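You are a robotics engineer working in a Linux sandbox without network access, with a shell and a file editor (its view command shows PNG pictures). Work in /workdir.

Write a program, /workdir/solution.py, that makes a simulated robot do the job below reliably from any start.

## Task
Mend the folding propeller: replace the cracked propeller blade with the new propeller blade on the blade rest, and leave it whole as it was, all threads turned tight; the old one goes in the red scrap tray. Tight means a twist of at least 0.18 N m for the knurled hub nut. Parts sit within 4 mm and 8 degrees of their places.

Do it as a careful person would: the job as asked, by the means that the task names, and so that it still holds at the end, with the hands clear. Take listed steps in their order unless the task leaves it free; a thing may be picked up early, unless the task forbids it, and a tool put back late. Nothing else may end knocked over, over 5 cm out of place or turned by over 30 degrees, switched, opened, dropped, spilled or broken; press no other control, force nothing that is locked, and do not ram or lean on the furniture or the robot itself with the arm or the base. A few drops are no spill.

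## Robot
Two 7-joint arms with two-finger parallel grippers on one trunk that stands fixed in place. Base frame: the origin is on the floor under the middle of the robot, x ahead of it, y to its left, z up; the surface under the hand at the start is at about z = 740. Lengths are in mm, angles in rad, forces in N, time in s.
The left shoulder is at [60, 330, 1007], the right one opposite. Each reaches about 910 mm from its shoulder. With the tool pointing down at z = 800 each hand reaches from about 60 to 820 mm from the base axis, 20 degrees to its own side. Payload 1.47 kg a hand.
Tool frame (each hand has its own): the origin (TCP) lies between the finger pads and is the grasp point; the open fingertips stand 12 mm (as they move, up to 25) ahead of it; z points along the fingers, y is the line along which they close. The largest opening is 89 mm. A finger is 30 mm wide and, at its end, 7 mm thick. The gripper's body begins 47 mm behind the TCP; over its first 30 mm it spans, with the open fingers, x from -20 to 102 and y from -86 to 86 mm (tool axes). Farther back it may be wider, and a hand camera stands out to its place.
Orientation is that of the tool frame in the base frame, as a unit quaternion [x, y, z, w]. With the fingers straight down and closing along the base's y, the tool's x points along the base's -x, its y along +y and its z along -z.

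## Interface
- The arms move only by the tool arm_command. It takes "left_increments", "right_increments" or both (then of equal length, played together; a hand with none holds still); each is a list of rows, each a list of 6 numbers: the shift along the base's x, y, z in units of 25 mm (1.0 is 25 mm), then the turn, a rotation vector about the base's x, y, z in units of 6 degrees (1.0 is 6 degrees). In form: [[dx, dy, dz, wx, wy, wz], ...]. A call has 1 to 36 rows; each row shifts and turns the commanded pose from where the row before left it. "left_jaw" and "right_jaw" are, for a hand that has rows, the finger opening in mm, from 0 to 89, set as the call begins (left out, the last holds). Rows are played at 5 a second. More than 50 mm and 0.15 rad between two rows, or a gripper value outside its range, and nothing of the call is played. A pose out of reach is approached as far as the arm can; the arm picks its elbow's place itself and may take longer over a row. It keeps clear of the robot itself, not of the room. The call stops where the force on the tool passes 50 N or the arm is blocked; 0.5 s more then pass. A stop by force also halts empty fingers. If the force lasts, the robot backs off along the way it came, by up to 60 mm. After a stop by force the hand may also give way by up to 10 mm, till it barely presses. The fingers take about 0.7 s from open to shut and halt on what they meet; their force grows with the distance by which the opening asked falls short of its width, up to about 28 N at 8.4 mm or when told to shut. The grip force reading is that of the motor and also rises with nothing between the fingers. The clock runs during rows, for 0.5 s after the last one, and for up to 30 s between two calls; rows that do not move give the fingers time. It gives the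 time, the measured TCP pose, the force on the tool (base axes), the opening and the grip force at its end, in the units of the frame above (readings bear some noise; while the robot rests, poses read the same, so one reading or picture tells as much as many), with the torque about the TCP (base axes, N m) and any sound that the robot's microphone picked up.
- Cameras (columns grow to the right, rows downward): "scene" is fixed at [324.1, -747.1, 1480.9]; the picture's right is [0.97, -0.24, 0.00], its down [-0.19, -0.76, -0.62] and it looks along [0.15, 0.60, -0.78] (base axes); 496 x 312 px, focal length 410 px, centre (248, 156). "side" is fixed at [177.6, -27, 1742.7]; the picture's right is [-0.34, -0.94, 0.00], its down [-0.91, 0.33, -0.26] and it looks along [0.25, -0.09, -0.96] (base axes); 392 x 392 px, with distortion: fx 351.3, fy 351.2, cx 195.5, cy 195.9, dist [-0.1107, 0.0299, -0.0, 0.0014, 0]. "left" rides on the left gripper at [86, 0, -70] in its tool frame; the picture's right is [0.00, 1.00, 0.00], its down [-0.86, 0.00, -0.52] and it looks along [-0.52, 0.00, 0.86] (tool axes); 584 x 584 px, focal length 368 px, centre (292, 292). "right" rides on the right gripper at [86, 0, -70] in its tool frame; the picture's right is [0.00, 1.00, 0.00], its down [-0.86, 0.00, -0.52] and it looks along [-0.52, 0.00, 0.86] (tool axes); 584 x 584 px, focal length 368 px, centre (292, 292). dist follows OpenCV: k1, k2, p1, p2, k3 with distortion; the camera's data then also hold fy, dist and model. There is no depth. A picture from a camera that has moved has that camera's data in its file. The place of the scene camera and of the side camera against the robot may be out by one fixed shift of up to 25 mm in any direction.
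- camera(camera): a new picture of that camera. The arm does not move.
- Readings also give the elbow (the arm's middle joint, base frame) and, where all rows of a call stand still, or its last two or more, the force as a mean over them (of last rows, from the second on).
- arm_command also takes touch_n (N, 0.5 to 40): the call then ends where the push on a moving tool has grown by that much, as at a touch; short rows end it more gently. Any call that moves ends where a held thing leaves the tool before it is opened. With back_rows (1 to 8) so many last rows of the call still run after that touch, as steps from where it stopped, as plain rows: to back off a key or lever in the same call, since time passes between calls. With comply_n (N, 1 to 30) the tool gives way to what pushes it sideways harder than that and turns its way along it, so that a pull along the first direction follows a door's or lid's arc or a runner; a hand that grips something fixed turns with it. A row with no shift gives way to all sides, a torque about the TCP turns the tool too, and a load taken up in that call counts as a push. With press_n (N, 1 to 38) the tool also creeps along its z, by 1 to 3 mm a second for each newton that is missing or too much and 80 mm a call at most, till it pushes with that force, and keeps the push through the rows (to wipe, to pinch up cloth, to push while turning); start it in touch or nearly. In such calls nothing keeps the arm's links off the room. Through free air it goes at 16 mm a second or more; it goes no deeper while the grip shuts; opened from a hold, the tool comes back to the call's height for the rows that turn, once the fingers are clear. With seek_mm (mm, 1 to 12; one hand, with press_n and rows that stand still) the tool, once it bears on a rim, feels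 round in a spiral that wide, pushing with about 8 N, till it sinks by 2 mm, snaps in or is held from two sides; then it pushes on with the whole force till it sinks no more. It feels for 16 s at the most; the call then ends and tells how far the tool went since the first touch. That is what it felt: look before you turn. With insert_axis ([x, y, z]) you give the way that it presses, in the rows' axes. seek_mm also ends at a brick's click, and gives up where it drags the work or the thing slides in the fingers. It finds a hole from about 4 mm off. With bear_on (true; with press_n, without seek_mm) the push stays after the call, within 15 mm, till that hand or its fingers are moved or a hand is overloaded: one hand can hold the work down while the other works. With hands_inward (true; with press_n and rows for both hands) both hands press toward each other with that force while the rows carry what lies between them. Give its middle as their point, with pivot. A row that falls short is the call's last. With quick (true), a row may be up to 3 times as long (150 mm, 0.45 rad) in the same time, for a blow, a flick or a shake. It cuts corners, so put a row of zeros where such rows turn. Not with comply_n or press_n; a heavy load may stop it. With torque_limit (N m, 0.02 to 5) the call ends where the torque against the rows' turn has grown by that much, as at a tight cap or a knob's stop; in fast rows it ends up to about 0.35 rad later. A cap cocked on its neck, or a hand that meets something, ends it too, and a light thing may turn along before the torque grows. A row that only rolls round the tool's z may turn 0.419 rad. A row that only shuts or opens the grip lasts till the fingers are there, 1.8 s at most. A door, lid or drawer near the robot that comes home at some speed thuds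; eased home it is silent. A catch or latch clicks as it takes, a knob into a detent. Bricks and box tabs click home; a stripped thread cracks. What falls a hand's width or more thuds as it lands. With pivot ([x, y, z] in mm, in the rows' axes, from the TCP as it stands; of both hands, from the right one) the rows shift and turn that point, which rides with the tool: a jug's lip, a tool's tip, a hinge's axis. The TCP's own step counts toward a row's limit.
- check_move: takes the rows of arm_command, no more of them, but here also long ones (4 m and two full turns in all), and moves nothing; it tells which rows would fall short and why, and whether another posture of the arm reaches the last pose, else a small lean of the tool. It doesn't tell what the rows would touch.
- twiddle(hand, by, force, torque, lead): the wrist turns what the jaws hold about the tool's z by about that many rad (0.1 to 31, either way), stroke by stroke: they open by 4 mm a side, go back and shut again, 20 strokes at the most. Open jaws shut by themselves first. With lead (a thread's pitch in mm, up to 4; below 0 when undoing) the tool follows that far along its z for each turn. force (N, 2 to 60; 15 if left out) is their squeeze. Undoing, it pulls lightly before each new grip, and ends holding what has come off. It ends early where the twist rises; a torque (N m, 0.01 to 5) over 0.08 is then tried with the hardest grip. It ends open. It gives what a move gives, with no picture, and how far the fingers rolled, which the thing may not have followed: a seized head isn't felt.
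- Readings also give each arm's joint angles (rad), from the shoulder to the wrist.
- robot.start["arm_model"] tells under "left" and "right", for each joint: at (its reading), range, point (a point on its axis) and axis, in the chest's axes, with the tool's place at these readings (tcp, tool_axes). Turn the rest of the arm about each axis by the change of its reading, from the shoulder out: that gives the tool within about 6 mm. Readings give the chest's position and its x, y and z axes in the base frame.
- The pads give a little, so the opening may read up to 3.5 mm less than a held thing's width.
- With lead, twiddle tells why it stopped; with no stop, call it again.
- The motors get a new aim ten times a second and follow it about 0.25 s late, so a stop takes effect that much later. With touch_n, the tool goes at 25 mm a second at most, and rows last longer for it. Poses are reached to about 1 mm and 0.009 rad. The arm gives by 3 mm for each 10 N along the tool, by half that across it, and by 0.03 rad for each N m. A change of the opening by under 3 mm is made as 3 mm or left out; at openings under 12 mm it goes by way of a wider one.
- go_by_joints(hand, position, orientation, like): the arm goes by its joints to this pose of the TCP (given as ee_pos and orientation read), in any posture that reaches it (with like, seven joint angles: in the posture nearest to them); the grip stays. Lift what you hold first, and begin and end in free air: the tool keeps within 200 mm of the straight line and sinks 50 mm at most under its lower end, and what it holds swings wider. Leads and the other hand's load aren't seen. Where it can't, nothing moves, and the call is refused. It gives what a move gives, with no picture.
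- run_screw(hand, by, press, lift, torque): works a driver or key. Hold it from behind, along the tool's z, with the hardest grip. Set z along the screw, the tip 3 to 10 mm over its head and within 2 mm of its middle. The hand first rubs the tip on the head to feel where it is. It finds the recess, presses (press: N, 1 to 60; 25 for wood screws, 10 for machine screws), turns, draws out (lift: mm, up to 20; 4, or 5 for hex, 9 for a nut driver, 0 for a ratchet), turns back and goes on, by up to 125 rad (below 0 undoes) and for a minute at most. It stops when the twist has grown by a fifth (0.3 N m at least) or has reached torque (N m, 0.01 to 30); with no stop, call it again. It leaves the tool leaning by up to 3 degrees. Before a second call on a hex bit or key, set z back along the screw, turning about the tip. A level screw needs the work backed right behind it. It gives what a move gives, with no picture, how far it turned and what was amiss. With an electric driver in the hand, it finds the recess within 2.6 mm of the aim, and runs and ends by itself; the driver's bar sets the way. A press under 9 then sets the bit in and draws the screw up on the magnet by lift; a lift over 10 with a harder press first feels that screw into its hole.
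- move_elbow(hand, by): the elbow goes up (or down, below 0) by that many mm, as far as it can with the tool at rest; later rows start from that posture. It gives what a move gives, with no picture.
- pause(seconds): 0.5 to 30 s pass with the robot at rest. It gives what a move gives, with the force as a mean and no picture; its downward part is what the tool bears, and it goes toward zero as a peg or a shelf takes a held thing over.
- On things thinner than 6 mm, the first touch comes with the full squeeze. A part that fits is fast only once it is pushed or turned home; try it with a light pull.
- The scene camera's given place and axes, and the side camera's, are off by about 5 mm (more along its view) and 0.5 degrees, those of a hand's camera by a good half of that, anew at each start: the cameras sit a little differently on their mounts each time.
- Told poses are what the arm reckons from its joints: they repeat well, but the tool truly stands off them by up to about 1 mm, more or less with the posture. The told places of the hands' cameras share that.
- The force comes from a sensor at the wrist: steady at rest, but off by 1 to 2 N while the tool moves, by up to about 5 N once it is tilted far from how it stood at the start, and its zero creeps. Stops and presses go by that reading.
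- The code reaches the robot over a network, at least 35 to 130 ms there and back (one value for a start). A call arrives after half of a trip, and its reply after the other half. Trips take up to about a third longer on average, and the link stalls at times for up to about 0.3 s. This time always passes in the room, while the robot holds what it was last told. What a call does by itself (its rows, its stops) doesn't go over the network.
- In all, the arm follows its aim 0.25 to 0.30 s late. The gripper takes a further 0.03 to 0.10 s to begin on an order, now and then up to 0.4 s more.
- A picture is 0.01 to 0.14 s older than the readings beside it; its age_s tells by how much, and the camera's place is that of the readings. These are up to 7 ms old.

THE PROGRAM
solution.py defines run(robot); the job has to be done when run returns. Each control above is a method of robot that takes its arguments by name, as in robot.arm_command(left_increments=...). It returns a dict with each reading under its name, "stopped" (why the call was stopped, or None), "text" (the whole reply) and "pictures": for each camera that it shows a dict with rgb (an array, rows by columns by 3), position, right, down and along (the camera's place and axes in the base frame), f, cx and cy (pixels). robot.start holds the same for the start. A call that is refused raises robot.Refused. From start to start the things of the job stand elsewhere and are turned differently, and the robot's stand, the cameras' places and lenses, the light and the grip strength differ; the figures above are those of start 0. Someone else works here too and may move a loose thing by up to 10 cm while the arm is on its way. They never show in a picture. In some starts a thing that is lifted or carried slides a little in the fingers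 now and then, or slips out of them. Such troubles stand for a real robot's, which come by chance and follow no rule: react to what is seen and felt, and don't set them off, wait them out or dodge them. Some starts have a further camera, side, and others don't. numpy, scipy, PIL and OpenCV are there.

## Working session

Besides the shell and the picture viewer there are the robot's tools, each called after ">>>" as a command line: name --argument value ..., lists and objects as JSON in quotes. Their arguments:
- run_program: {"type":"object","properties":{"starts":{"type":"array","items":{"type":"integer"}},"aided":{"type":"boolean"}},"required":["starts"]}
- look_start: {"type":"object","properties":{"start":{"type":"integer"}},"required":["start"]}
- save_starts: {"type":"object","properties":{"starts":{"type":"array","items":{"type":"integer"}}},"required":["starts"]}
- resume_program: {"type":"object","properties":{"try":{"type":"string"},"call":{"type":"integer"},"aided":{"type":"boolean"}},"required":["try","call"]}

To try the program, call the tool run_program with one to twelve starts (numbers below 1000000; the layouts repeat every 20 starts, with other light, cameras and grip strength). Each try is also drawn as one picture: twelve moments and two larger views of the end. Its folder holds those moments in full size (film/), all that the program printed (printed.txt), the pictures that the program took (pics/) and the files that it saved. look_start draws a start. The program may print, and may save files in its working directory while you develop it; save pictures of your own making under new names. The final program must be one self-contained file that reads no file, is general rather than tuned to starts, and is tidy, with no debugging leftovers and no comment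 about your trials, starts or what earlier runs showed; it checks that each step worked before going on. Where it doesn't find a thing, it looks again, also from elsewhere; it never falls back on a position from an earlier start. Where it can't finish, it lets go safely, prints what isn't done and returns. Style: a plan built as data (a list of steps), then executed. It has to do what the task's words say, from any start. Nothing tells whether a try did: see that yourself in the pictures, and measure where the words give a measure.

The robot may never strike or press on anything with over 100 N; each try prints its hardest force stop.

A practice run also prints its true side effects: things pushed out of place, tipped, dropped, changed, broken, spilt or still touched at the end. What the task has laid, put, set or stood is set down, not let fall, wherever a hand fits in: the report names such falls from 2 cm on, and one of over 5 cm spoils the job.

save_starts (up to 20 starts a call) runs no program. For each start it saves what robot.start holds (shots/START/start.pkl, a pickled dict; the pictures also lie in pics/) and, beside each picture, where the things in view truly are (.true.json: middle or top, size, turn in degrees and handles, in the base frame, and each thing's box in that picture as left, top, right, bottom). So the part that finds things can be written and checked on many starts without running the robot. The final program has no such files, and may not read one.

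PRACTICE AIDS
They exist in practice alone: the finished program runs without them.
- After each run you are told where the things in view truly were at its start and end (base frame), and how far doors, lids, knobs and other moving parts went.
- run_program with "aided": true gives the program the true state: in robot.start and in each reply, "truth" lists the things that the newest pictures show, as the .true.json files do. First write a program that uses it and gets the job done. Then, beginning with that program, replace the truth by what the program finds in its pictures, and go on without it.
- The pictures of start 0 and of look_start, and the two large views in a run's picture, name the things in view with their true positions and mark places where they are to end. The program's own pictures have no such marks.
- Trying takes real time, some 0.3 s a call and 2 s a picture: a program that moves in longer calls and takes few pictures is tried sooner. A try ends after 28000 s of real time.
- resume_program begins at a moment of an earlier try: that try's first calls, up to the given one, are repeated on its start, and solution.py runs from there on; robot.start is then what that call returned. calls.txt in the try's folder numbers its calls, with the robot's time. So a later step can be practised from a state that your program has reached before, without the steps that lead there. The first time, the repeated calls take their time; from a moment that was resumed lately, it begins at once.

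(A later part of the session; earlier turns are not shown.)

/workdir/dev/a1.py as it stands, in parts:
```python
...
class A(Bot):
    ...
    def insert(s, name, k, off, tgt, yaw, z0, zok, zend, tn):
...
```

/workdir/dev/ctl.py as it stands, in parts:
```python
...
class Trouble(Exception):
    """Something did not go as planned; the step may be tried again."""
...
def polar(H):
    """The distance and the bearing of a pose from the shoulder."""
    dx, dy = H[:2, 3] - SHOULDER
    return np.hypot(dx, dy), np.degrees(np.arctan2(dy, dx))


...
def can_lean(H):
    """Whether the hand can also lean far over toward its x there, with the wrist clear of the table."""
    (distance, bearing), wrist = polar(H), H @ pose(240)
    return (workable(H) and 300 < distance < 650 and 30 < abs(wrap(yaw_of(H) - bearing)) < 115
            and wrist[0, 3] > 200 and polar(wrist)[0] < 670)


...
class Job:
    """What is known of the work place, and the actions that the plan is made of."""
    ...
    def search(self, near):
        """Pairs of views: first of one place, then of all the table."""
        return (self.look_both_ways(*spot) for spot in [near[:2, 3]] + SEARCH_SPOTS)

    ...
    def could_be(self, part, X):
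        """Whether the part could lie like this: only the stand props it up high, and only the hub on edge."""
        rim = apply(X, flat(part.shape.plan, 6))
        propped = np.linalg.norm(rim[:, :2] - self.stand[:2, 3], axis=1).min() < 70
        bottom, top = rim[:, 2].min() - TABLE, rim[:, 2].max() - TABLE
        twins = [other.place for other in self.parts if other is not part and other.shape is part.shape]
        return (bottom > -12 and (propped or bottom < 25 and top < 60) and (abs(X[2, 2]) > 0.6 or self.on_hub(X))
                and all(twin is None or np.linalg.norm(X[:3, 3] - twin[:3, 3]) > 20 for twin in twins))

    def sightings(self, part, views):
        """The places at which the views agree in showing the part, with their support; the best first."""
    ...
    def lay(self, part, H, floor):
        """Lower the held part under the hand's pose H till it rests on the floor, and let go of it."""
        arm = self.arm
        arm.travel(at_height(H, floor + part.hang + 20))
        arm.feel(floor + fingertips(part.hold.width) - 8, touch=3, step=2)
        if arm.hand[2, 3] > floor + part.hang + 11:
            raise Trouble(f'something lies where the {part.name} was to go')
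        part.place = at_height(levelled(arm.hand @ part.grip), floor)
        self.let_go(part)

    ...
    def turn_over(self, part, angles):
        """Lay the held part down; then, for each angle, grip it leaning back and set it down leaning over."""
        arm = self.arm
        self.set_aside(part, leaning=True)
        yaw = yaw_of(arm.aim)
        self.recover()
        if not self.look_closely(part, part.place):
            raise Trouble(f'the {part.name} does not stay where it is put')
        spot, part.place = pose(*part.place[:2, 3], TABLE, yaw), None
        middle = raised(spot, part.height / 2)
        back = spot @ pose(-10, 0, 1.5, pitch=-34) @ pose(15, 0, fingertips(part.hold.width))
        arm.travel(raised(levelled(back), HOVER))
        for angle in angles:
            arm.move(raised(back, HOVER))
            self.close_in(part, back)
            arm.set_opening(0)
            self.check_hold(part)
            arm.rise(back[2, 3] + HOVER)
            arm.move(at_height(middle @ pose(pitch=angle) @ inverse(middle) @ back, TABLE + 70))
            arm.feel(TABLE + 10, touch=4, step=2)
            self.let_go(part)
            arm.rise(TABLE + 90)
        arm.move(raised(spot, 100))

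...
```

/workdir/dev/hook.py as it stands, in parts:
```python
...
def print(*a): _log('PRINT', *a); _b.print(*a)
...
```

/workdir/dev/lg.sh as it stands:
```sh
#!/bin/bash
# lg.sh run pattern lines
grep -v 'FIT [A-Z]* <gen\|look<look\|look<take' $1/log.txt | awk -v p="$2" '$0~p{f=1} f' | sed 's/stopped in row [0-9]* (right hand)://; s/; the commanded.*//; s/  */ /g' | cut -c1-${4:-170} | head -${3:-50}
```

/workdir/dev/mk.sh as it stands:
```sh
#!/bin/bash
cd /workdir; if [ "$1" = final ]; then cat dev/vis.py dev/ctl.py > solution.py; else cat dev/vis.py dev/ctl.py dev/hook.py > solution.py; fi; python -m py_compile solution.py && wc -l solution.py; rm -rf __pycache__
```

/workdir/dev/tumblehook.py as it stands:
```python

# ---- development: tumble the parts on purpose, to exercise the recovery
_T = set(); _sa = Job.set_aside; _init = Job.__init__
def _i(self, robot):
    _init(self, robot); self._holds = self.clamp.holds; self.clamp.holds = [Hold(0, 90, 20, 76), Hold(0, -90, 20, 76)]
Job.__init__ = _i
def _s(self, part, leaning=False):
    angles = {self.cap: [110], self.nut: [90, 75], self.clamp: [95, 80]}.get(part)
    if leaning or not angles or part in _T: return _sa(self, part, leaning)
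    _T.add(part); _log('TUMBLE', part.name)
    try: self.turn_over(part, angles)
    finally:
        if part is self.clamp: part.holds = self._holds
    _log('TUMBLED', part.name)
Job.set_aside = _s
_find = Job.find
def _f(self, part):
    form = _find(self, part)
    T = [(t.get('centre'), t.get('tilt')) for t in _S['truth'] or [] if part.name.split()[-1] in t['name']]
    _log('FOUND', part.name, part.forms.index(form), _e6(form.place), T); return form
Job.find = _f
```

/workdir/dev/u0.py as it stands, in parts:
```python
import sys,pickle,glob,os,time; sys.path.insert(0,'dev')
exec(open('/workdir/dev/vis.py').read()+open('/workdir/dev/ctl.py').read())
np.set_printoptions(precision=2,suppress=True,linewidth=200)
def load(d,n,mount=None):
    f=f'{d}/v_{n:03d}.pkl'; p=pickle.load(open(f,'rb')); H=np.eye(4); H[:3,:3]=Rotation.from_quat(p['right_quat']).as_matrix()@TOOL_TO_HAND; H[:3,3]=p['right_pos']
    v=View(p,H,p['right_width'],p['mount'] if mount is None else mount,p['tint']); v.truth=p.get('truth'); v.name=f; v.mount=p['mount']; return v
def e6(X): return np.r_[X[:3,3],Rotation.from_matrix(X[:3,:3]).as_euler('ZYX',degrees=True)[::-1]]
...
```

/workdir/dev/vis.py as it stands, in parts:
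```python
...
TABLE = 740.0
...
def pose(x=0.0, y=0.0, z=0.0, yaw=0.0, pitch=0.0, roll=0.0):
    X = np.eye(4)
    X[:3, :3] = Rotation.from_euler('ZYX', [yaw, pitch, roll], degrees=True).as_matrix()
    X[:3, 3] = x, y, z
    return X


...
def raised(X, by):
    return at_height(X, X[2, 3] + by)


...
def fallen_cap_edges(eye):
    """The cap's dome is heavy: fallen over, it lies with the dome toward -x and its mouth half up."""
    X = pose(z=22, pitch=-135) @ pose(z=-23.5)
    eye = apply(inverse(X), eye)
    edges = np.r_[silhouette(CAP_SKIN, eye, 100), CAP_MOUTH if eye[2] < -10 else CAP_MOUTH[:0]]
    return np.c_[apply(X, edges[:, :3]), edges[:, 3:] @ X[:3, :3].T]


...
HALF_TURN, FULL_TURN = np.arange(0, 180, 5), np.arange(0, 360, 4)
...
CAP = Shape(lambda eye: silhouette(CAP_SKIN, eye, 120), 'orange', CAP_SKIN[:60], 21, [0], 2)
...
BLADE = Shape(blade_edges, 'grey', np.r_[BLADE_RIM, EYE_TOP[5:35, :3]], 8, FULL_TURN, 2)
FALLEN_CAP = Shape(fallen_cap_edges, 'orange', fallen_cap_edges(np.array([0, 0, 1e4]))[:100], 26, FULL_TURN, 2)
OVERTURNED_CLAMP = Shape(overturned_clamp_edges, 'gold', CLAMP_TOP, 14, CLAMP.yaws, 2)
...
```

```bash
cd /workdir; dev/lg.sh runs/031_start3 'PIC 17' 3000 190 | grep -v 'FIT.*fitted' | head -75
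```

```text
 PIC 17
 69 move<travel<look_from<look_closely t=183 [ 582.4 -135.8 916.3 0. 0. -59.9] F=[0.1, 0.1, 0.0] w=60.0 j3=0.4 j7=-94 
 70 feel<travel<look_from<look_closely t=187 [ 582.9 -135.9 835.8 0. 0. -60. ] F=[0.3, 0.1, 0.2] w=60.0 j3=0.4 j7=-92 
 PIC 18
 FIT CAP look_closely pic18 s=0.68 col=0.95 X=[ 585.4 -133.4 750.1 4.3 -0.7 -0.2] d=[ 2.3 1.3 -2.3 0.5 -4.1 -0. ]
FOUND spinner cap 0 [ 585.4 -133.4 750.1 4.3 -0.7 -0.2] [([583.0, -130.0, 763.0], 164)]
 72 move<travel<reach_for<take t=189 [ 584.6 -134.2 836.3 0. 0. -60. ] F=[0.2, 0.1, 0.2] w=60.0 j3=0.4 j7=-92 
 73 feel<travel<reach_for<take t=190 [ 584.8 -134.4 833.8 0. 0. -60. ] F=[0.6, -0.2, -0.1] w=60.0 j3=0.4 j7=-92 
 74 feel<close_in<reach_for<take t=193 [ 584.4 -133.9 778.5 0. 0. -60. ] F=[0.5, -0.2, 0.2] w=60.0 j3=0.3 j7=-90 
 75 set_opening<take<bring t=194 [ 584.6 -133.8 778.7 0. 0. -60.4] F=[0.2, 0.0, 2.6] w=43.5 j3=0.3 j7=-89 
 76 feel<take<bring t=197 [ 584.6 -133.5 803.7 0. 0. -60.4] F=[0.6, 0.5, -0.4] w=43.5 j3=0.3 j7=-90 
 77 move<rise<take<bring t=199 [ 584.9 -133.7 915.4 0. 0. -60.4] F=[0.4, 0.0, -0.1] w=43.5 j3=0.4 j7=-93 
 PIC 19
 FIT CAP measure_grip pic19 s=0.49 col=1.00 X=[ 586. -135.7 889.5 -0.2 -9.5 -60.4] d=[ 2.3 -0. 2.5 -0.2 -9.5 0. ]
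PRINT While trying to pull off the spinner cap: the spinner cap is not to be made out in the fingers.
 79 move<travel<lay<set_aside t=201 [ 591.8 -132. 915.2 0. 0. -57.6] F=[0.5, 0.3, -0.3] w=43.5 j3=0.4 j7=-96 
 80 feel<travel<lay<set_aside t=207 [ 591.5 -131.9 788.2 0. 0. -57.7] F=[0.8, 0.4, 0.1] w=43.5 j3=0.3 j7=-92 
 81 feel<lay<set_aside<recover t=209 [ 591.3 -132. 778.6 0. 0. -57.7] F=[0.6, 0.5, 0.4] w=43.5 j3=0.3 j7=-92 the force on the tool changed by as much as was asked
 82 set_opening<let_go<lay<set_aside t=210 [ 591.3 -132.1 778.6 0. 0. -57.7] F=[0.4, 0.4, 0.1] w=60.4 j3=0.3 j7=-92 
 83 move<rise<travel<look_from t=212 [ 591.2 -132. 822.9 0.2 -0. -57.7] F=[0.2, 0.0, -0.4] w=60.4 j3=0.4 j7=-93 
 84 move<travel<look_from<look_closely t=213 [ 591.3 -132.1 823. 0. 0. -57.7] F=[0.1, 0.0, -0.3] w=60.4 j3=0.4 j7=-93 
 PIC 20
 FIT CAP look_closely pic20 s=0.67 col=0.98 X=[ 590.9 -133.4 750.1 1.9 -1.4 -57.8] d=[ 0.9 -1.1 10.1 1.9 -1.4 0. ]
 86 move<rise<travel<look_from t=214 [ 591.4 -131.8 833.4 0.2 -0. -57.7] F=[0.4, -0.1, -0.1] w=60.4 j3=0.4 j7=-93 
 87 move<travel<look_from<look_closely t=215 [ 590.1 -133.5 833.1 0. 0. -57.7] F=[-0.1, 0.1, 0.0] w=60.4 j3=0.4 j7=-94 
 PIC 21
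 FIT CAP look_closely pic21 s=0.75 col=0.95 X=[ 591.4 -133.6 751. 3.6 -1.9 -57.8] d=[ 0.5 0.3 1. 1.7 -0.5 0. ]
FOUND spinner cap 0 [ 591.4 -133.6 751. 3.6 -1.9 -57.8] [([588.0, -129.0, 763.0], 164)]
 89 move<travel<reach_for<take t=217 [ 590.2 -133.5 833.1 0. 0. -57.7] F=[0.1, 0.3, -0.2] w=60.4 j3=0.4 j7=-94 
 90 feel<close_in<reach_for<take t=220 [ 590.6 -133.4 779. 0. 0. -57.7] F=[0.7, 0.0, 0.1] w=60.4 j3=0.3 j7=-92 
 91 set_opening<take<bring t=222 [ 590.6 -133.4 779.3 0. 0. -57.7] F=[0.5, 0.0, 0.2] w=43.5 j3=0.3 j7=-92 
 92 feel<take<bring t=224 [ 591. -133.9 804.4 0. 0. -57.7] F=[0.7, 0.1, -0.5] w=43.5 j3=0.4 j7=-93 
 93 move<rise<take<bring t=227 [ 591.1 -133.7 915.7 0. 0. -57.7] F=[0.5, 0.2, -0.1] w=43.5 j3=0.4 j7=-96 
 PIC 22
 FIT CAP measure_grip pic22 s=0.51 col=1.00 X=[ 591.7 -134.6 889. 0.3 -6.7 -57.8] d=[ 0.5 0. 1.2 0.3 -6.7 0. ]
 GRIP spinner cap [ 1.1 0. -26.7 0.3 -6.7 -0. ]
 95 move<travel<lay<set_aside t=228 [ 592.5 -132.5 915.2 0. 0. -57.7] F=[0.2, 0.2, -0.1] w=43.5 j3=0.4 j7=-96 
 96 feel<travel<lay<set_aside t=234 [ 592.2 -132. 790.9 0. 0. -57.7] F=[0.5, 0.0, -0.2] w=43.5 j3=0.3 j7=-92 
 97 feel<lay<set_aside<bring t=237 [ 591.8 -132. 779.5 0. 0. -57.7] F=[0.4, 0.2, 0.2] w=43.5 j3=0.3 j7=-92 the force on the tool changed by as much as was asked
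 98 set_opening<let_go<lay<set_aside t=238 [ 591.8 -132. 779.5 0. 0. -57.7] F=[0.2, 0.2, 0.1] w=60.4 j3=0.3 j7=-92 
 99 move<rise<travel<look_from t=240 [ 592.1 -131.9 823.3 0.2 -0. -57.7] F=[0.2, 0.3, 0.1] w=60.4 j3=0.4 j7=-93 
100 move<travel<look_from<look_closely t=240 [ 592.1 -133.3 822.9 0. 0. -57.7] F=[0.7, 0.2, 0.1] w=60.4 j3=0.4 j7=-93 
 PIC 23
 FIT CAP look_closely pic23 s=0.67 col=0.97 X=[ 592.7 -132.6 750.4 2.2 -0.6 -57.8] d=[-0.1 0.4 10.4 2.2 -0.6 -0. ]
102 move<rise<travel<look_from t=242 [ 592.4 -132.7 832.9 0.2 -0. -57.7] F=[0.4, 0.5, 0.2] w=60.4 j3=0.4 j7=-93 
103 move<travel<look_from<look_closely t=243 [ 592.3 -132.7 832.7 0. 0. -57.7] F=[0.5, 0.3, 0.1] w=60.4 j3=0.4 j7=-93 
 PIC 24
 FIT CAP look_closely pic24 s=0.75 col=0.97 X=[ 592.7 -132.3 750.7 2.6 -1.5 -57.8] d=[-0.2 0.2 0.3 0.4 -0.8 -0. ]
FOUND spinner cap 0 [ 592.7 -132.3 750.7 2.6 -1.5 -57.8] [([589.0, -128.0, 763.0], 164)]
105 move<travel<reach_for<take t=244 [ 592.4 -132.7 832.7 0. 0. -57.7] F=[0.4, 0.4, 0.1] w=60.4 j3=0.4 j7=-93 
106 feel<close_in<reach_for<take t=247 [ 592.3 -132.1 779.1 0. 0. -57.7] F=[0.7, 0.2, 0.1] w=60.4 j3=0.3 j7=-92 
107 set_opening<take<bring t=249 [ 592.3 -132. 779.3 0. 0. -57.7] F=[0.5, 0.2, 0.2] w=43.1 j3=0.3 j7=-92 
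108 feel<take<bring t=252 [ 592.3 -132.2 804.9 0. 0. -57.7] F=[0.5, 0.0, 0.0] w=43.1 j3=0.4 j7=-92 
109 move<rise<take<bring t=254 [ 592.3 -131.7 915.9 0. 0. -57.7] F=[0.4, 0.2, 0.0] w=43.1 j3=0.4 j7=-95 
 PIC 25
 FIT CAP measure_grip pic25 s=0.52 col=0.99 X=[ 592.7 -132.5 889.3 -0.3 -7.5 -57.7] d=[ 0.4 -0.1 1.8 -0.3 -7.5 0. ]
 GRIP spinner cap [ 0.8 -0.1 -26.6 -0.3 -7.5 0. ]
111 move<travel<lay<set_aside t=256 [ 592.3 -131.9 915.6 0. 0. -57.7] F=[0.5, 0.1, 0.1] w=43.1 j3=0.4 j7=-95 
112 feel<travel<lay<set_aside t=262 [ 592.3 -132.4 790.7 0. 0. -57.7] F=[0.4, 0.2, 0.2] w=43.1 j3=0.4 j7=-92 
113 feel<lay<set_aside<bring t=264 [ 592.5 -132.5 779.3 0. 0. -57.7] F=[0.6, 0.4, 0.4] w=43.1 j3=0.3 j7=-91 the force on the tool changed by as much as was asked
114 set_opening<let_go<lay<set_aside t=265 [ 592.5 -132.5 779.2 0. 0. -57.7] F=[0.4, 0.2, 0.0] w=60.0 j3=0.3 j7=-91 
115 move<rise<travel<look_from t=267 [ 592.1 -132.2 822.8 0.2 -0. -57.7] F=[0.7, 0.1, -0.1] w=60.0 j3=0.4 j7=-93 
116 move<travel<look_from<look_closely t=268 [ 592.7 -133.3 822.4 0. 0. -57.7] F=[0.4, 0.0, 0.1] w=60.0 j3=0.4 j7=-93 
 PIC 26
 FIT CAP look_closely pic26 s=0.68 col=0.97 X=[ 592.1 -132.9 750.6 1.7 -0. -57.7] d=[-0.8 -0.5 10.6 1.7 -0. -0. ]
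118 move<rise<travel<look_from t=269 [ 592.5 -133.3 833.7 0. 0. -57.7] F=[0.5, 0.5, 0.4] w=60.0 j3=0.4 j7=-93 
119 move<travel<look_from<look_closely t=270 [ 592.5 -133.3 833.5 0. 0. -57.7] F=[0.4, 0.2, 0.2] w=60.0 j3=0.4 j7=-93 
 PIC 27
 FIT CAP look_closely pic27 s=0.74 col=0.96 X=[ 592.2 -132.6 751. 2.2 -1.1 -57.8] d=[-0.1 0.2 0.3 0.5 -1. -0. ]
FOUND spinner cap 0 [ 592.2 -132.6 751. 2.2 -1.1 -57.8] [([589.0, -128.0, 763.0], 164)]
121 move<travel<reach_for<take t=272 [ 591.9 -132.4 833.5 0. 0. -57.7] F=[0.6, 0.5, 0.5] w=60.0 j3=0.4 j7=-93 
122 feel<close_in<reach_for<take t=275 [ 591.5 -132.7 778.4 0. 0. -57.7] F=[0.7, 0.2, 0.0] w=60.0 j3=0.4 j7=-91 
123 set_opening<take<bring t=276 [ 591.5 -132.6 778.7 0. 0. -57.7] F=[0.6, 0.1, 0.6] w=43.5 j3=0.4 j7=-91 
124 feel<take<bring t=279 [ 591.6 -132.6 804.4 0. 0. -57.7] F=[0.2, 0.1, -0.3] w=43.5 j3=0.4 j7=-92 
125 move<rise<take<bring t=282 [ 592.2 -132.5 915.8 0. 0. -57.7] F=[0.4, 0.2, 0.1] w=43.5 j3=0.4 j7=-95 
```

```bash
cd /workdir; python dev/u0.py runs/031_start3 16 17 18 19; dev/lg.sh runs/031_start17 'TUMBLED spinner' 3000 190 | grep 'FOUND\|PRINT\|GRIP\|PIC\|look_closely pic\|measure_grip' | head -40; grep 'fitted pic16' runs/031_start3/log.txt | sort -t= -k2 -r | head -12 | cut -c1-150
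```

```text
 PIC 16
 PIC 17
 PIC 18
 FIT FALLEN_CAP look_closely pic18 s=0.89 col=0.92 X=[ 376.8 -134.4 742.7 -2.6 -28.5 -62.8] d=[ 0.6 0.2 -0.8 0. 0.2 0. ]
FOUND spinner cap 1 [ 376.8 -134.4 742.7 -2.6 -28.5 -62.8] [([372.0, -125.0, 763.0], 164)]
 PIC 19
 FIT FALLEN_CAP measure_grip pic19 s=0.84 col=0.99 X=[ 378. -133.5 890.7 -0.3 -28.9 -62. ] d=[ 0.7 0.8 1.4 0. -0.3 0.7]
 GRIP spinner cap [ 1.6 0.8 -31.3 -0.4 -28.8 0.7]
 PIC 20
 FIT FALLEN_CAP look_closely pic20 s=0.60 col=0.85 X=[ 357.2 -122.5 742.9 -0.5 8.7 -65.7] d=[-14.2 -2. 2.9 0. 8.7 -6.3]
PRINT While trying to pull off the spinner cap: the spinner cap does not stay where it is put.
 PIC 21
 FIT FALLEN_CAP look_closely pic21 s=0.58 col=0.85 X=[ 355.5 -120.5 744.9 -0.5 15.6 -63.3] d=[-16.8 -2.4 4.9 -0. 15.6 -3.9]
 PIC 22
 PIC 23
 PIC 24
 FIT CAP look_closely pic24 s=0.59 col=0.57 X=[ 361. -124.5 753.4 8.7 1.1 -0.1] d=[ 2.5 0.5 -4.5 -0.8 -0.8 -0. ]
 PIC 25
 FIT CAP look_closely pic25 s=0.58 col=0.57 X=[ 362.2 -124.4 750.4 10.3 0. -0.4] d=[ 3.8 0.1 -7.4 0.8 -1.9 0. ]
 PIC 26
 FIT FALLEN_CAP look_closely pic26 s=0.89 col=0.96 X=[ 358.6 -136.5 742.5 -2.9 -28.5 -86.3] d=[-1.5 0.4 1.5 0. 6. 0.5]
FOUND spinner cap 1 [ 358.6 -136.5 742.5 -2.9 -28.5 -86.3] [([358.0, -126.0, 763.0], 164)]
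 PIC 27
 FIT FALLEN_CAP measure_grip pic27 s=0.88 col=0.98 X=[ 360. -136.3 888.7 -0.6 -28.6 -84.6] d=[-0.1 0.6 1. -0. -0.1 1.5]
 GRIP spinner cap [ 2.4 0.6 -30.1 -0.8 -28.6 2.1]
 PIC 28
 FIT FALLEN_CAP look_closely pic28 s=0.77 col=0.91 X=[ 362.6 -134.4 742.7 3.7 -26.5 -73.4] d=[ -0.8 -3.6 2.7 0. -26.8 -14.6]
 PIC 29
 FIT FALLEN_CAP look_closely pic29 s=0.90 col=0.94 X=[ 362.8 -135.8 742.3 3.9 -28.8 -73.8] d=[ 1.1 -0.2 -0.9 -0. -2.2 -0.2]
 PIC 30
 PIC 31
 PIC 32
 FIT CAP look_closely pic32 s=0.64 col=0.67 X=[ 351.2 -101.9 748.9 13. 1.3 -0.4] d=[ 4.5 -1.1 -10.8 0.9 -2.2 -0. ]
 PIC 33
 FIT CAP look_closely pic33 s=0.63 col=0.53 X=[ 351. -102.1 749.3 12.8 -0.1 -0.8] d=[-0.1 -0.1 0.5 -0.1 -1.5 -0. ]
FOUND spinner cap 0 [ 351. -102.1 749.3 12.8 -0.1 -0.8] [([346.0, -104.0, 763.0], 164)]
 PIC 34
 FIT CAP measure_grip pic34 s=0.48 col=0.62 X=[ 355.2 -103.1 888.4 -1. -1.8 -0.7] d=[ 4.6 0.7 1.4 -0.9 -1.7 -0. ]
PRINT While trying to pull off the spinner cap: the spinner cap is not to be made out in the fingers.
 PIC 35
    FIT CAP fitted pic16 s=0.87 col=0.86 X=[ 583.3 -134.9  752.5    3.6    3.2    0.1] d=[-1.5  2.3 -2.5  3.6  3.2  0. ]
    FIT CAP fitted pic16 s=0.87 col=0.86 X=[ 583.2 -134.9  752.5    3.8    3.4    0.1] d=[-0.3 -2.  -2.5  3.8  3.4  0. ]
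    FIT CAP fitted pic16 s=0.87 col=0.86 X=[ 583.2 -134.9  752.4    3.8    3.4    0.1] d=[-0.1  0.1 -0.   0.2  0.3  0. ]
    FIT CAP fitted pic16 s=0.87 col=0.86 X=[ 583.2 -134.9  752.4    3.8    3.4    0.1] d=[-0.   0.  -0.1 -0.   0.1  0. ]
    FIT CAP fitted pic16 s=0.87 col=0.86 X=[ 583.2 -134.9  752.4    3.8    3.4    0.1] d=[-0.   0.  -0.1  0.   0.2 -0. ]
    FIT CAP fitted pic16 s=0.87 col=0.86 X=[ 583.2 -134.9  752.4    3.8    3.4    0.1] d=[ 0.1 -0.1 -0.2 -0.4 -0.2  0. ]
    FIT CAP fitted pic16 s=0.87 col=0.85 X=[ 583.3 -134.9  752.5    3.8    3.2    0.1] d=[ 0.4 -7.6 -2.5  3.8  3.2  0. ]
    FIT CAP fitted pic16 s=0.87 col=0.85 X=[ 583.1 -134.7  752.6    4.2    3.6    0.1] d=[-1.8  0.4 12.6  4.2  3.6  0. ]
    FIT FALLEN_CAP fitted pic16 s=0.83 col=0.88 X=[ 586.6 -146.4  739.6   -0.3  -36.   -74.7] d=[ 1.  -0.6 -3.5 -0.  -5.8  3.2]
    FIT FALLEN_CAP fitted pic16 s=0.83 col=0.86 X=[ 583.5 -147.   739.6   -2.6  -36.2  -84.8] d=[ 1.3 -0.3 -3.8  0.  -6.1  1.8]
    FIT FALLEN_CAP fitted pic16 s=0.82 col=0.88 X=[ 586.4 -143.7  741.6    1.3  -30.9  -78.4] d=[ 1.6 -0.4 -0.2  0.  -2.3  1.4]
    FIT FALLEN_CAP fitted pic16 s=0.82 col=0.86 X=[ 583.4 -143.9  741.7   -1.9  -30.8  -87.9] d=[ 5.5 -0.8 -0.6 -0.  -7.3  3.5]
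```

View /tmp/m.png

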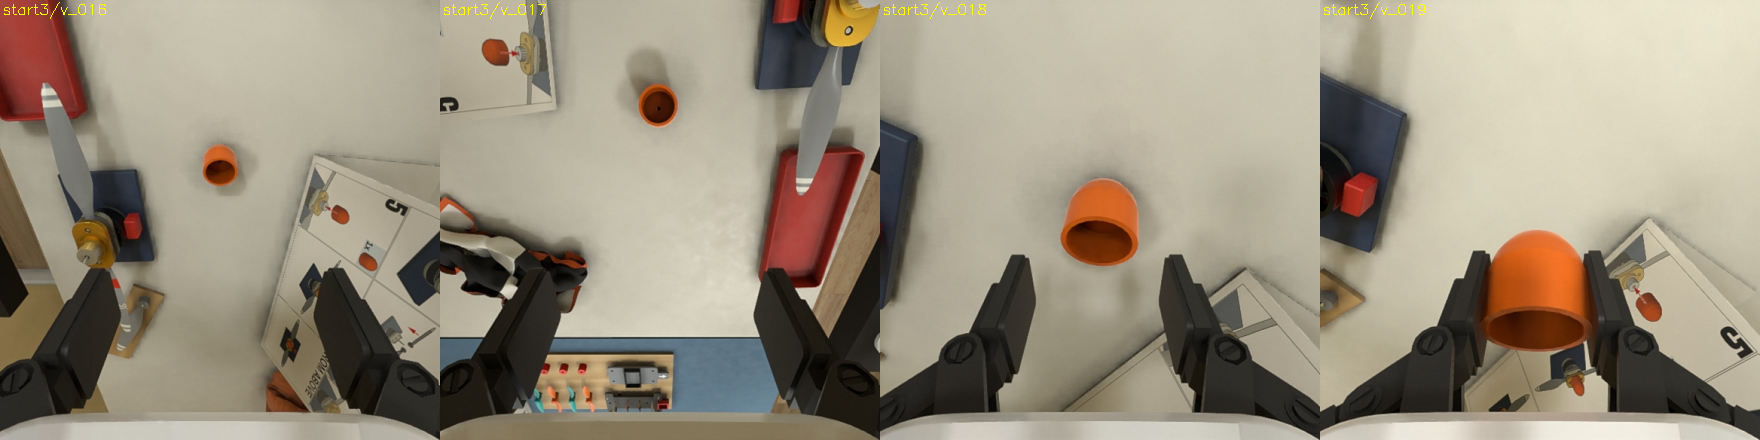

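```bash
cd /workdir; for d in runs/029* runs/030* runs/031*; do [ -f $d/log.txt ] && grep -B1 'PRINT.*fell short' $d/log.txt | grep turn_over | sed "s|^|SHORT $d |; s/  */ /g" | cut -c1-330; done; python - <<'E'
import glob,re,numpy as np
for d in sorted(glob.glob('runs/029*')+glob.glob('runs/03[01]*')):
    try: L=open(d+'/log.txt').read().split('\n')
    except: continue
    seen=set()
    for l in L:
        if 'feel<turn_over' in l:
            v=[float(x) for x in re.search(r't=\d+ \[(.*?)\]',l).group(1).split()]
            dx,dy=v[0]-60,v[1]+330; b=np.degrees(np.arctan2(dy,dx)); rel=(v[5]-b+180)%360-180
            k=(round(v[0]/30),round(v[1]/30),round(v[5]/20))
            if k in seen: continue
            seen.add(k); w=np.array(v[:2])+240*np.array([np.cos(np.radians(v[5])),np.sin(np.radians(v[5]))])
            print(d[5:],np.round(v[:2]),'lean',round(v[4]),'yaw',round(v[5]),'dist',round(np.hypot(dx,dy)),'rel',round(rel),'wr',round(np.hypot(w[0]-60,w[1]+330)),re.search(r'j3=\S+ j7=\S+',l).group(0))
E
dev/lg.sh runs/031_start8 'TUMBLE hub' 3000 210 | grep -v 'FIT.*fitted' | head -32
```

```text
SHORT runs/030_start8 363 move<turn_over<put_on<bring t=1027 [551.9 6.8 815.6 -0.1 25. 121.3] F=[-0.1, 0.0, -0.7] w=23.9 j3=-1.6 j7=138 right hand out of reach, approached as far as the arm can: row 9 (row 9: joint 1 at its end (1 is at the shoulder); short by 3.0 mm and 0.122 rad)
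030_start0 [ 443. -603.] lean 76 yaw 52 dist 470 rel 87 wr 538 j3=-0.4 j7=147
030_start0 [ 601. -227.] lean 56 yaw -97 dist 551 rel -108 wr 528 j3=0.8 j7=-123
030_start0 [ 601. -224.] lean 41 yaw -97 dist 552 rel -108 wr 528 j3=0.8 j7=-109
030_start5 [ 429. -536.] lean 76 yaw -134 dist 422 rel -105 wr 429 j3=-0.1 j7=-164
030_start5 [ 292. -694.] lean 56 yaw 1 dist 431 rel 58 wr 594 j3=0.1 j7=158
030_start5 [ 356. -138.] lean 61 yaw 76 dist 352 rel 43 wr 553 j3=0.4 j7=174
030_start5 [ 304. -641.] lean 56 yaw -14 dist 395 rel 38 wr 603 j3=-1.3 j7=117
030_start8 [ 473. -120.] lean 76 yaw 91 dist 463 rel 64 wr 608 j3=0.0 j7=153
030_start8 [484. -82.] lean 76 yaw 92 dist 491 rel 61 wr 642 j3=-0.2 j7=144
030_start8 [545.  19.] lean 56 yaw 121 dist 597 rel 85 wr 662 j3=-0.1 j7=134
031_start0 [ 443. -603.] lean 76 yaw 52 dist 471 rel 88 wr 537 j3=-0.4 j7=147
031_start0 [ 601. -228.] lean 56 yaw -97 dist 550 rel -108 wr 529 j3=0.8 j7=-124
031_start0 [ 601. -224.] lean 41 yaw -97 dist 551 rel -108 wr 527 j3=0.8 j7=-110
031_start11 [ 460. -324.] lean 76 yaw -98 dist 400 rel -99 wr 434 j3=-0.0 j7=-163
031_start11 [ 560. -371.] lean 56 yaw -112 dist 501 rel -108 wr 486 j3=0.2 j7=-146
031_start11 [ 389. -599.] lean 61 yaw 52 dist 425 rel 91 wr 482 j3=-0.3 j7=150
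031_start11 [ 374. -632.] lean 76 yaw 68 dist 435 rel 112 wr 412 j3=-0.7 j7=156
031_start14 [ 654. -131.] lean 76 yaw -87 dist 627 rel -105 wr 609 j3=1.2 j7=-105
031_start14 [643. -84.] lean 56 yaw -86 dist 633 rel -109 wr 598 j3=1.1 j7=-92
031_start14 [643. -71.] lean 56 yaw -84 dist 638 rel -107 wr 611 j3=0.8 j7=-113
031_start17 [ 360. -106.] lean 76 yaw -59 dist 374 rel -96 wr 422 j3=0.1 j7=-163
031_start17 [ 369. -145.] lean 76 yaw -60 dist 360 rel -91 wr 430 j3=0.1 j7=-162
031_start3 [ 582. -108.] lean 76 yaw -87 dist 567 rel -110 wr 533 j3=0.8 j7=-136
031_start8 [ 472. -120.] lean 76 yaw 91 dist 462 rel 64 wr 606 j3=0.0 j7=153
031_start8 [ 472. -110.] lean 76 yaw 90 dist 467 rel 62 wr 618 j3=0.0 j7=152
TUMBLE hub nut
126 move<travel<lay<set_aside t=466 [ 430.3 -350.8 914.6 0.2 0. -23.4] F=[0.1, 0.3, 0.1] w=26.0 j3=-0.2 j7=-156 
127 move<travel<lay<set_aside t=473 [429.8 0.1 914.6 -0.3 0.1 121.4] F=[0.5, 0.2, -0.1] w=26.0 j3=0.4 j7=103 
128 move<travel<lay<set_aside t=474 [556.2 -0.2 914.5 -0. 0.3 121.2] F=[0.4, 0.5, 0.3] w=26.0 j3=0.3 j7=99 
129 feel<travel<lay<set_aside t=480 [556. -0.3 789.3 -0. 0.3 121.2] F=[0.3, 0.2, 0.0] w=26.0 j3=0.3 j7=102 
130 feel<lay<set_aside<turn_over t=483 [556.2 -0.7 769.9 -0. 0.3 121.2] F=[0.4, 0.6, 0.5] w=26.0 j3=0.3 j7=102 the force on the tool changed by as much as was asked
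131 set_opening<let_go<lay<set_aside t=484 [555.7 0. 769.8 -0. 0.3 121.2] F=[0.4, 0.4, 0.4] w=42.0 j3=0.3 j7=102 
132 move<rise<travel<look_from t=486 [556. -0.6 822.5 -0. 0.3 121.2] F=[0.2, 0.5, 0.1] w=42.0 j3=0.3 j7=101 
133 move<travel<look_from<look_closely t=487 [557.6 -0.8 821.6 0.2 -0.3 121.3] F=[0.1, 0.4, 0.2] w=42.0 j3=0.3 j7=100 
 PIC 26
 FIT NUT look_closely pic26 s=0.86 col=0.00 X=[556.1 -1.7 741.2 0. -0. 121.2] d=[-0.3 1.3 1.2 0. -0. -0. ]
135 move<rise<travel<turn_over t=489 [557.1 -0.5 915.3 0. -0.3 121.2] F=[0.2, 0.3, 0.2] w=42.0 j3=0.3 j7=98 
136 move<travel<turn_over<bring t=490 [562.3 -11.2 915. 0. 0.2 121.1] F=[0.2, 0.4, 0.2] w=42.0 j3=0.3 j7=97 
137 feel<travel<turn_over<bring t=494 [562.2 -11.8 825.1 0. 0.2 121.2] F=[0.4, 0.5, 0.3] w=42.0 j3=0.3 j7=99 
138 move<turn_over<bring t=496 [562.1 -11.7 825.2 -0.1 -34.2 121.5] F=[0.0, 0.2, -0.3] w=42.0 j3=0.6 j7=72 
139 feel<close_in<turn_over<bring t=499 [562.4 -11.6 769.9 -0.1 -34.2 121.5] F=[-0.2, 0.3, -0.2] w=42.0 j3=0.5 j7=70 
140 set_opening<turn_over<bring t=501 [562.3 -11.7 769.7 -0.1 -34.2 121.5] F=[-0.3, 0.2, -0.1] w=26.0 j3=0.5 j7=70 
141 move<rise<turn_over<bring t=502 [561.6 -11.7 825.1 -0.1 -34.2 121.5] F=[-0.1, 0.2, -0.1] w=0.0 j3=0.6 j7=72 the held thing left the tool
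PRINT While trying to undo the hub nut: the hub nut slipped out of the fingers.
142 move<rise<travel<look_from t=504 [561.7 -11.5 915.3 -0.1 -34.2 121.5] F=[-0.4, 0.2, -0.2] w=0.0 j3=0.6 j7=76 
143 move<travel<look_from<glance_from t=507 [ 553.4 2.8 1039.9 -0.3 -0. 89.7] F=[0.2, 0.3, 0.0] w=88.8 j3=0.4 j7=130 
 PIC 27
145 move<travel<look_from<glance_from t=512 [ 553.2 2.8 1039.9 0.2 -0.2 -90.2] F=[0.2, 0.4, -0.2] w=88.8 j3=0.9 j7=-42 
 PIC 28
147 move<travel<look_from<glance_from t=517 [ 430. -329.5 1039.9 0. 0.2 -89.8] F=[0.3, 0.3, 0.0] w=88.8 j3=0.6 j7=-103 
 PIC 29
149 move<travel<look_from<glance_from t=522 [ 430.9 -329.5 1040.3 -0.2 0.1 89.8] F=[0.2, 0.1, -0.1] w=88.8 j3=0.9 j7=55 
 PIC 30
151 move<travel<look_from<look_closely t=526 [557. -19. 914. 0.2 -0.2 150.5] F=[0.2, -0.1, 0.0] w=42.4 j3=1.9 j7=34 
152 feel<travel<look_from<look_closely t=531 [556.3 -19.2 820. 0.2 -0.2 150.5] F=[0.5, 0.2, 0.2] w=42.4 j3=2.0 j7=30 
 PIC 31
 FIT NUT look_closely pic31 s=0.43 col=0.49 X=[ 554.7 -10.9 741.4 1.8 24.6 -179.6] d=[ 3.1 -8.7 5.3 -0.1 -1.5 -0. ]
```

```bash
cd /workdir; python - <<'E'
import re
v=open('dev/vis.py').read(); c=open('dev/ctl.py').read()
def rep(s,a,b):
    assert s.count(a)==1,(a,s.count(a)); return s.replace(a,b)
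v=rep(v,'''it lies with the dome toward -x and its mouth half up."""
    X = pose(z=22, pitch=-135) @ pose(z=-23.5)''','''it lies with the dome toward -x and its mouth well up."""
    X = pose(z=23, pitch=-150) @ pose(z=-23.5)''')
v=rep(v,"[:100], 26, FULL_TURN, 2)","[:100], 30, FULL_TURN, 2)")
c=rep(c,"polar(wrist)[0] < 670","polar(wrist)[0] < 625")
c=rep(c,'''        bottom, top = rim[:, 2].min() - TABLE, rim[:, 2].max() - TABLE
''','''        bottom, top = rim[:, 2].min() - TABLE, rim[:, 2].max() - TABLE
        low = bottom < 25 and top < 60 if part.shape is BLADE else X[2, 3] < TABLE + 7.5
''')
c=rep(c,"(propped or bottom < 25 and top < 60) and","(propped or low) and")
c=rep(c,'''            raise Trouble(f'something lies where the {part.name} was to go')''','''            part.grip = raised(part.grip, -4)
            raise Trouble(f'something lies where the {part.name} was to go, or it hangs lower than it seems')''')
c=rep(c,'''        spot, part.place = pose(*part.place[:2, 3], TABLE, yaw), None
''','''        if part.shape is FALLEN_CAP and part.place[2, 0] > 0:       # its mouth is too far up for one turn
            angles = [25] + angles
        spot, part.place = pose(*part.place[:2, 3], TABLE, yaw), None
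''')
c=rep(c,"spot @ pose(-10, 0, 1.5, pitch=-34)","spot @ pose(-8.5, 0, 1.5, pitch=-34)")
open('dev/vis.py','w').write(v); open('dev/ctl.py','w').write(c)
E
cat dev/u3.py | head -40; cat dev/u2.py | head -40
```

```text
import sys,re; sys.path.insert(0,'dev'); exec(open('dev/u0.py').read().split("if __name__")[0])
class R:
    start={'right_ee_pos':[400,0,1000],'right_orientation':[0,1,0,0]}
def work(d):
    L=open(d+'/log.txt').read().split('\n')
    st=[l for l in L if ' mount ' in l][0]; S=[float(x) for x in st.split('stand [')[1].strip(' ]').split()]; S=pose(S[0],S[1],740,S[5])
    m=np.array([float(x) for x in st.split('mount [')[1].split(']')[0].split()])
    job=Job(R); job.stand=S
    for p in job.parts: p.place=None if p is job.new else S@p.seat
    t0=time.process_time(); out=[]
    for k in (1,2,3):
        v=load(d,k,m); out+=[(s,k,X) for X,s in job.sightings(job.new,[v])]
    out.sort(key=lambda a:-a[0])
    return d[5:]+f' cpu {time.process_time()-t0:.0f} '+' | '.join(f'{s:.2f} p{k} {e6(X).round(0).astype(int)}' for s,k,X in out[:3])
if __name__=='__main__':
    from multiprocessing import Pool
    cv2.setNumThreads(1)
    with Pool(2) as p:
        for r in p.imap(work,sorted(sum([glob.glob(f'runs/{a}_*') for a in sys.argv[1:]],[]))): print(r)
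import sys; sys.path.insert(0,'dev'); exec(open('dev/u1.py').read().split("def tumbles")[0])
class R:
    start={'right_ee_pos':[400,0,1000],'right_orientation':[0,1,0,0]}
def work(c):
    d,name,a,b,t,S=c; shape,mid=SH[name]; V=[load(d,a),load(d,b)]; t0=time.process_time()
    job=Job(R); job.stand=S; job.other.place=S@job.other.seat; part=[p for p in job.parts if p.name==name][0]
    F=job.sightings(part,V)
    if not F: return f"{d[-3:]} {name:14s} none tilt {t['tilt']}"
    X=F[0][0]; e=apply(X,mid)-t['centre']
    return f"{d[-3:]} {name:14s} s={np.mean([support(shape,X,v) for v in V]):.2f} err={e.round(0)} tilt {tilt_of(X):.0f}/{t['tilt']} true={(apply(inverse(S),t['centre'])).round(0)} cpu {time.process_time()-t0:.0f}"
if __name__=='__main__':
    from multiprocessing import Pool
    cv2.setNumThreads(1)
    C=sorted([c for c in cases() if len(sys.argv)<2 or sys.argv[1] in c[1]],key=lambda c:c[1])
    with Pool(os.cpu_count()) as p:
        for r in p.imap(work,C): print(r)
```

```bash
cd /workdir; python - <<'E'
c=open('dev/ctl.py').read()
a="low = bottom < 25 and top < 60 if part.shape is BLADE else X[2, 3] < TABLE + 7.5"
assert a in c
c=c.replace(a,"low = X[2, 3] < TABLE + 7 if part.shape is CAP else bottom < 25 and top < 60")
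open('dev/ctl.py','w').write(c)
E
cat > dev/u4.py <<'E'
import sys,re; sys.path.insert(0,'dev'); exec(open('dev/u0.py').read().split("if __name__")[0])
class R:
    start={'right_ee_pos':[400,0,1000],'right_orientation':[0,1,0,0]}
def work(a):
    d,ks=a
    L=open(d+'/log.txt').read().split('\n')
    st=[l for l in L if ' mount ' in l][0]; S=[float(x) for x in st.split('stand [')[1].strip(' ]').split()]; S=pose(S[0],S[1],740,S[5])
    job=Job(R); job.stand=S; V=[load(d,k) for k in ks]
    T=[(t.get('centre'),t.get('tilt')) for t in V[0].truth or [] if 'cap' in t['name']]
    out=[(s,i,X) for i,f in enumerate(job.cap.forms) for X,s in job.sightings(f,V)]
    return d[5:]+f' {T} '+' | '.join(f'{s:.2f} f{i} {e6(X).round(0).astype(int)}' for s,i,X in sorted(out,key=lambda a:-a[0]))
if __name__=='__main__':
    from multiprocessing import Pool
    cv2.setNumThreads(1); C=[]
    for d in sorted(glob.glob('runs/03[01]_*')):
        t=open(d+'/log.txt').read()
        if 'TUMBLED spinner' in t: C.append((d,[int(x) for x in re.findall(r'PIC (\d+)',t.split('TUMBLED spinner')[1])[:2]]))
    with Pool(2) as p:
        for r in p.imap(work,C): print(r)
E
python dev/u4.py; python dev/u2.py | grep -c none
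```

```text
030_start0 [([456.0, -584.0, 763.0], 164)] 0.77 f1 [ 457 -577  738    2  -18   70] | 0.77 f1 [ 457 -577  738    2  -18   70]
030_start5 [([410.0, -552.0, 763.0], 164)] 0.84 f1 [ 407 -556  740    2  -13 -133] | 0.84 f1 [ 405 -554  740   -3  -13 -148] | 0.56 f0 [ 732 -443  735   19  -20   -3]
030_start8 [([477.0, -99.0, 763.0], 164)] 0.80 f1 [482 -93 738   3 -18  48] | 0.80 f1 [482 -93 738   2 -18  50]
031_start0 [([460.0, -591.0, 763.0], 164)] 0.84 f1 [ 465 -595  739   -3  -14  -20] | 0.84 f1 [ 465 -593  739    0  -14   -9]
031_start11 [([453.0, -335.0, 763.0], 164)] 0.84 f1 [ 449 -332  741    6  -13  123] | 0.84 f1 [ 452 -330  741    0  -13  105] | 0.72 f0 [ 452 -324  746   25    3    3]
031_start14 [([642.0, -134.0, 762.0], 139)] 0.76 f1 [ 646 -139  739    0   13  120] | 0.76 f1 [ 646 -139  739    0   13  120]
031_start17 [([371.0, -125.0, 763.0], 164)] 0.85 f1 [ 374 -129  740   -2  -14  -62] | 0.85 f1 [ 374 -129  740   -2  -14  -62]
031_start3 [([583.0, -130.0, 763.0], 164)] 0.82 f1 [ 589 -138  739    6  -17  -61] | 0.82 f1 [ 584 -142  736   -1  -21  -80]
031_start8 [([471.0, -120.0, 762.0], 139)] 0.82 f1 [ 471 -117  739    1   11  -96] | 0.82 f1 [ 471 -117  739    1   11  -96] | 0.78 f0 [ 470 -124  744   -1    1    0] | 0.78 f0 [ 470 -124  744    0    2    0]
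2
```

```bash
cd /workdir; dev/mk.sh && cat dev/tumblehook.py >> solution.py
```

```text
1416 solution.py
```

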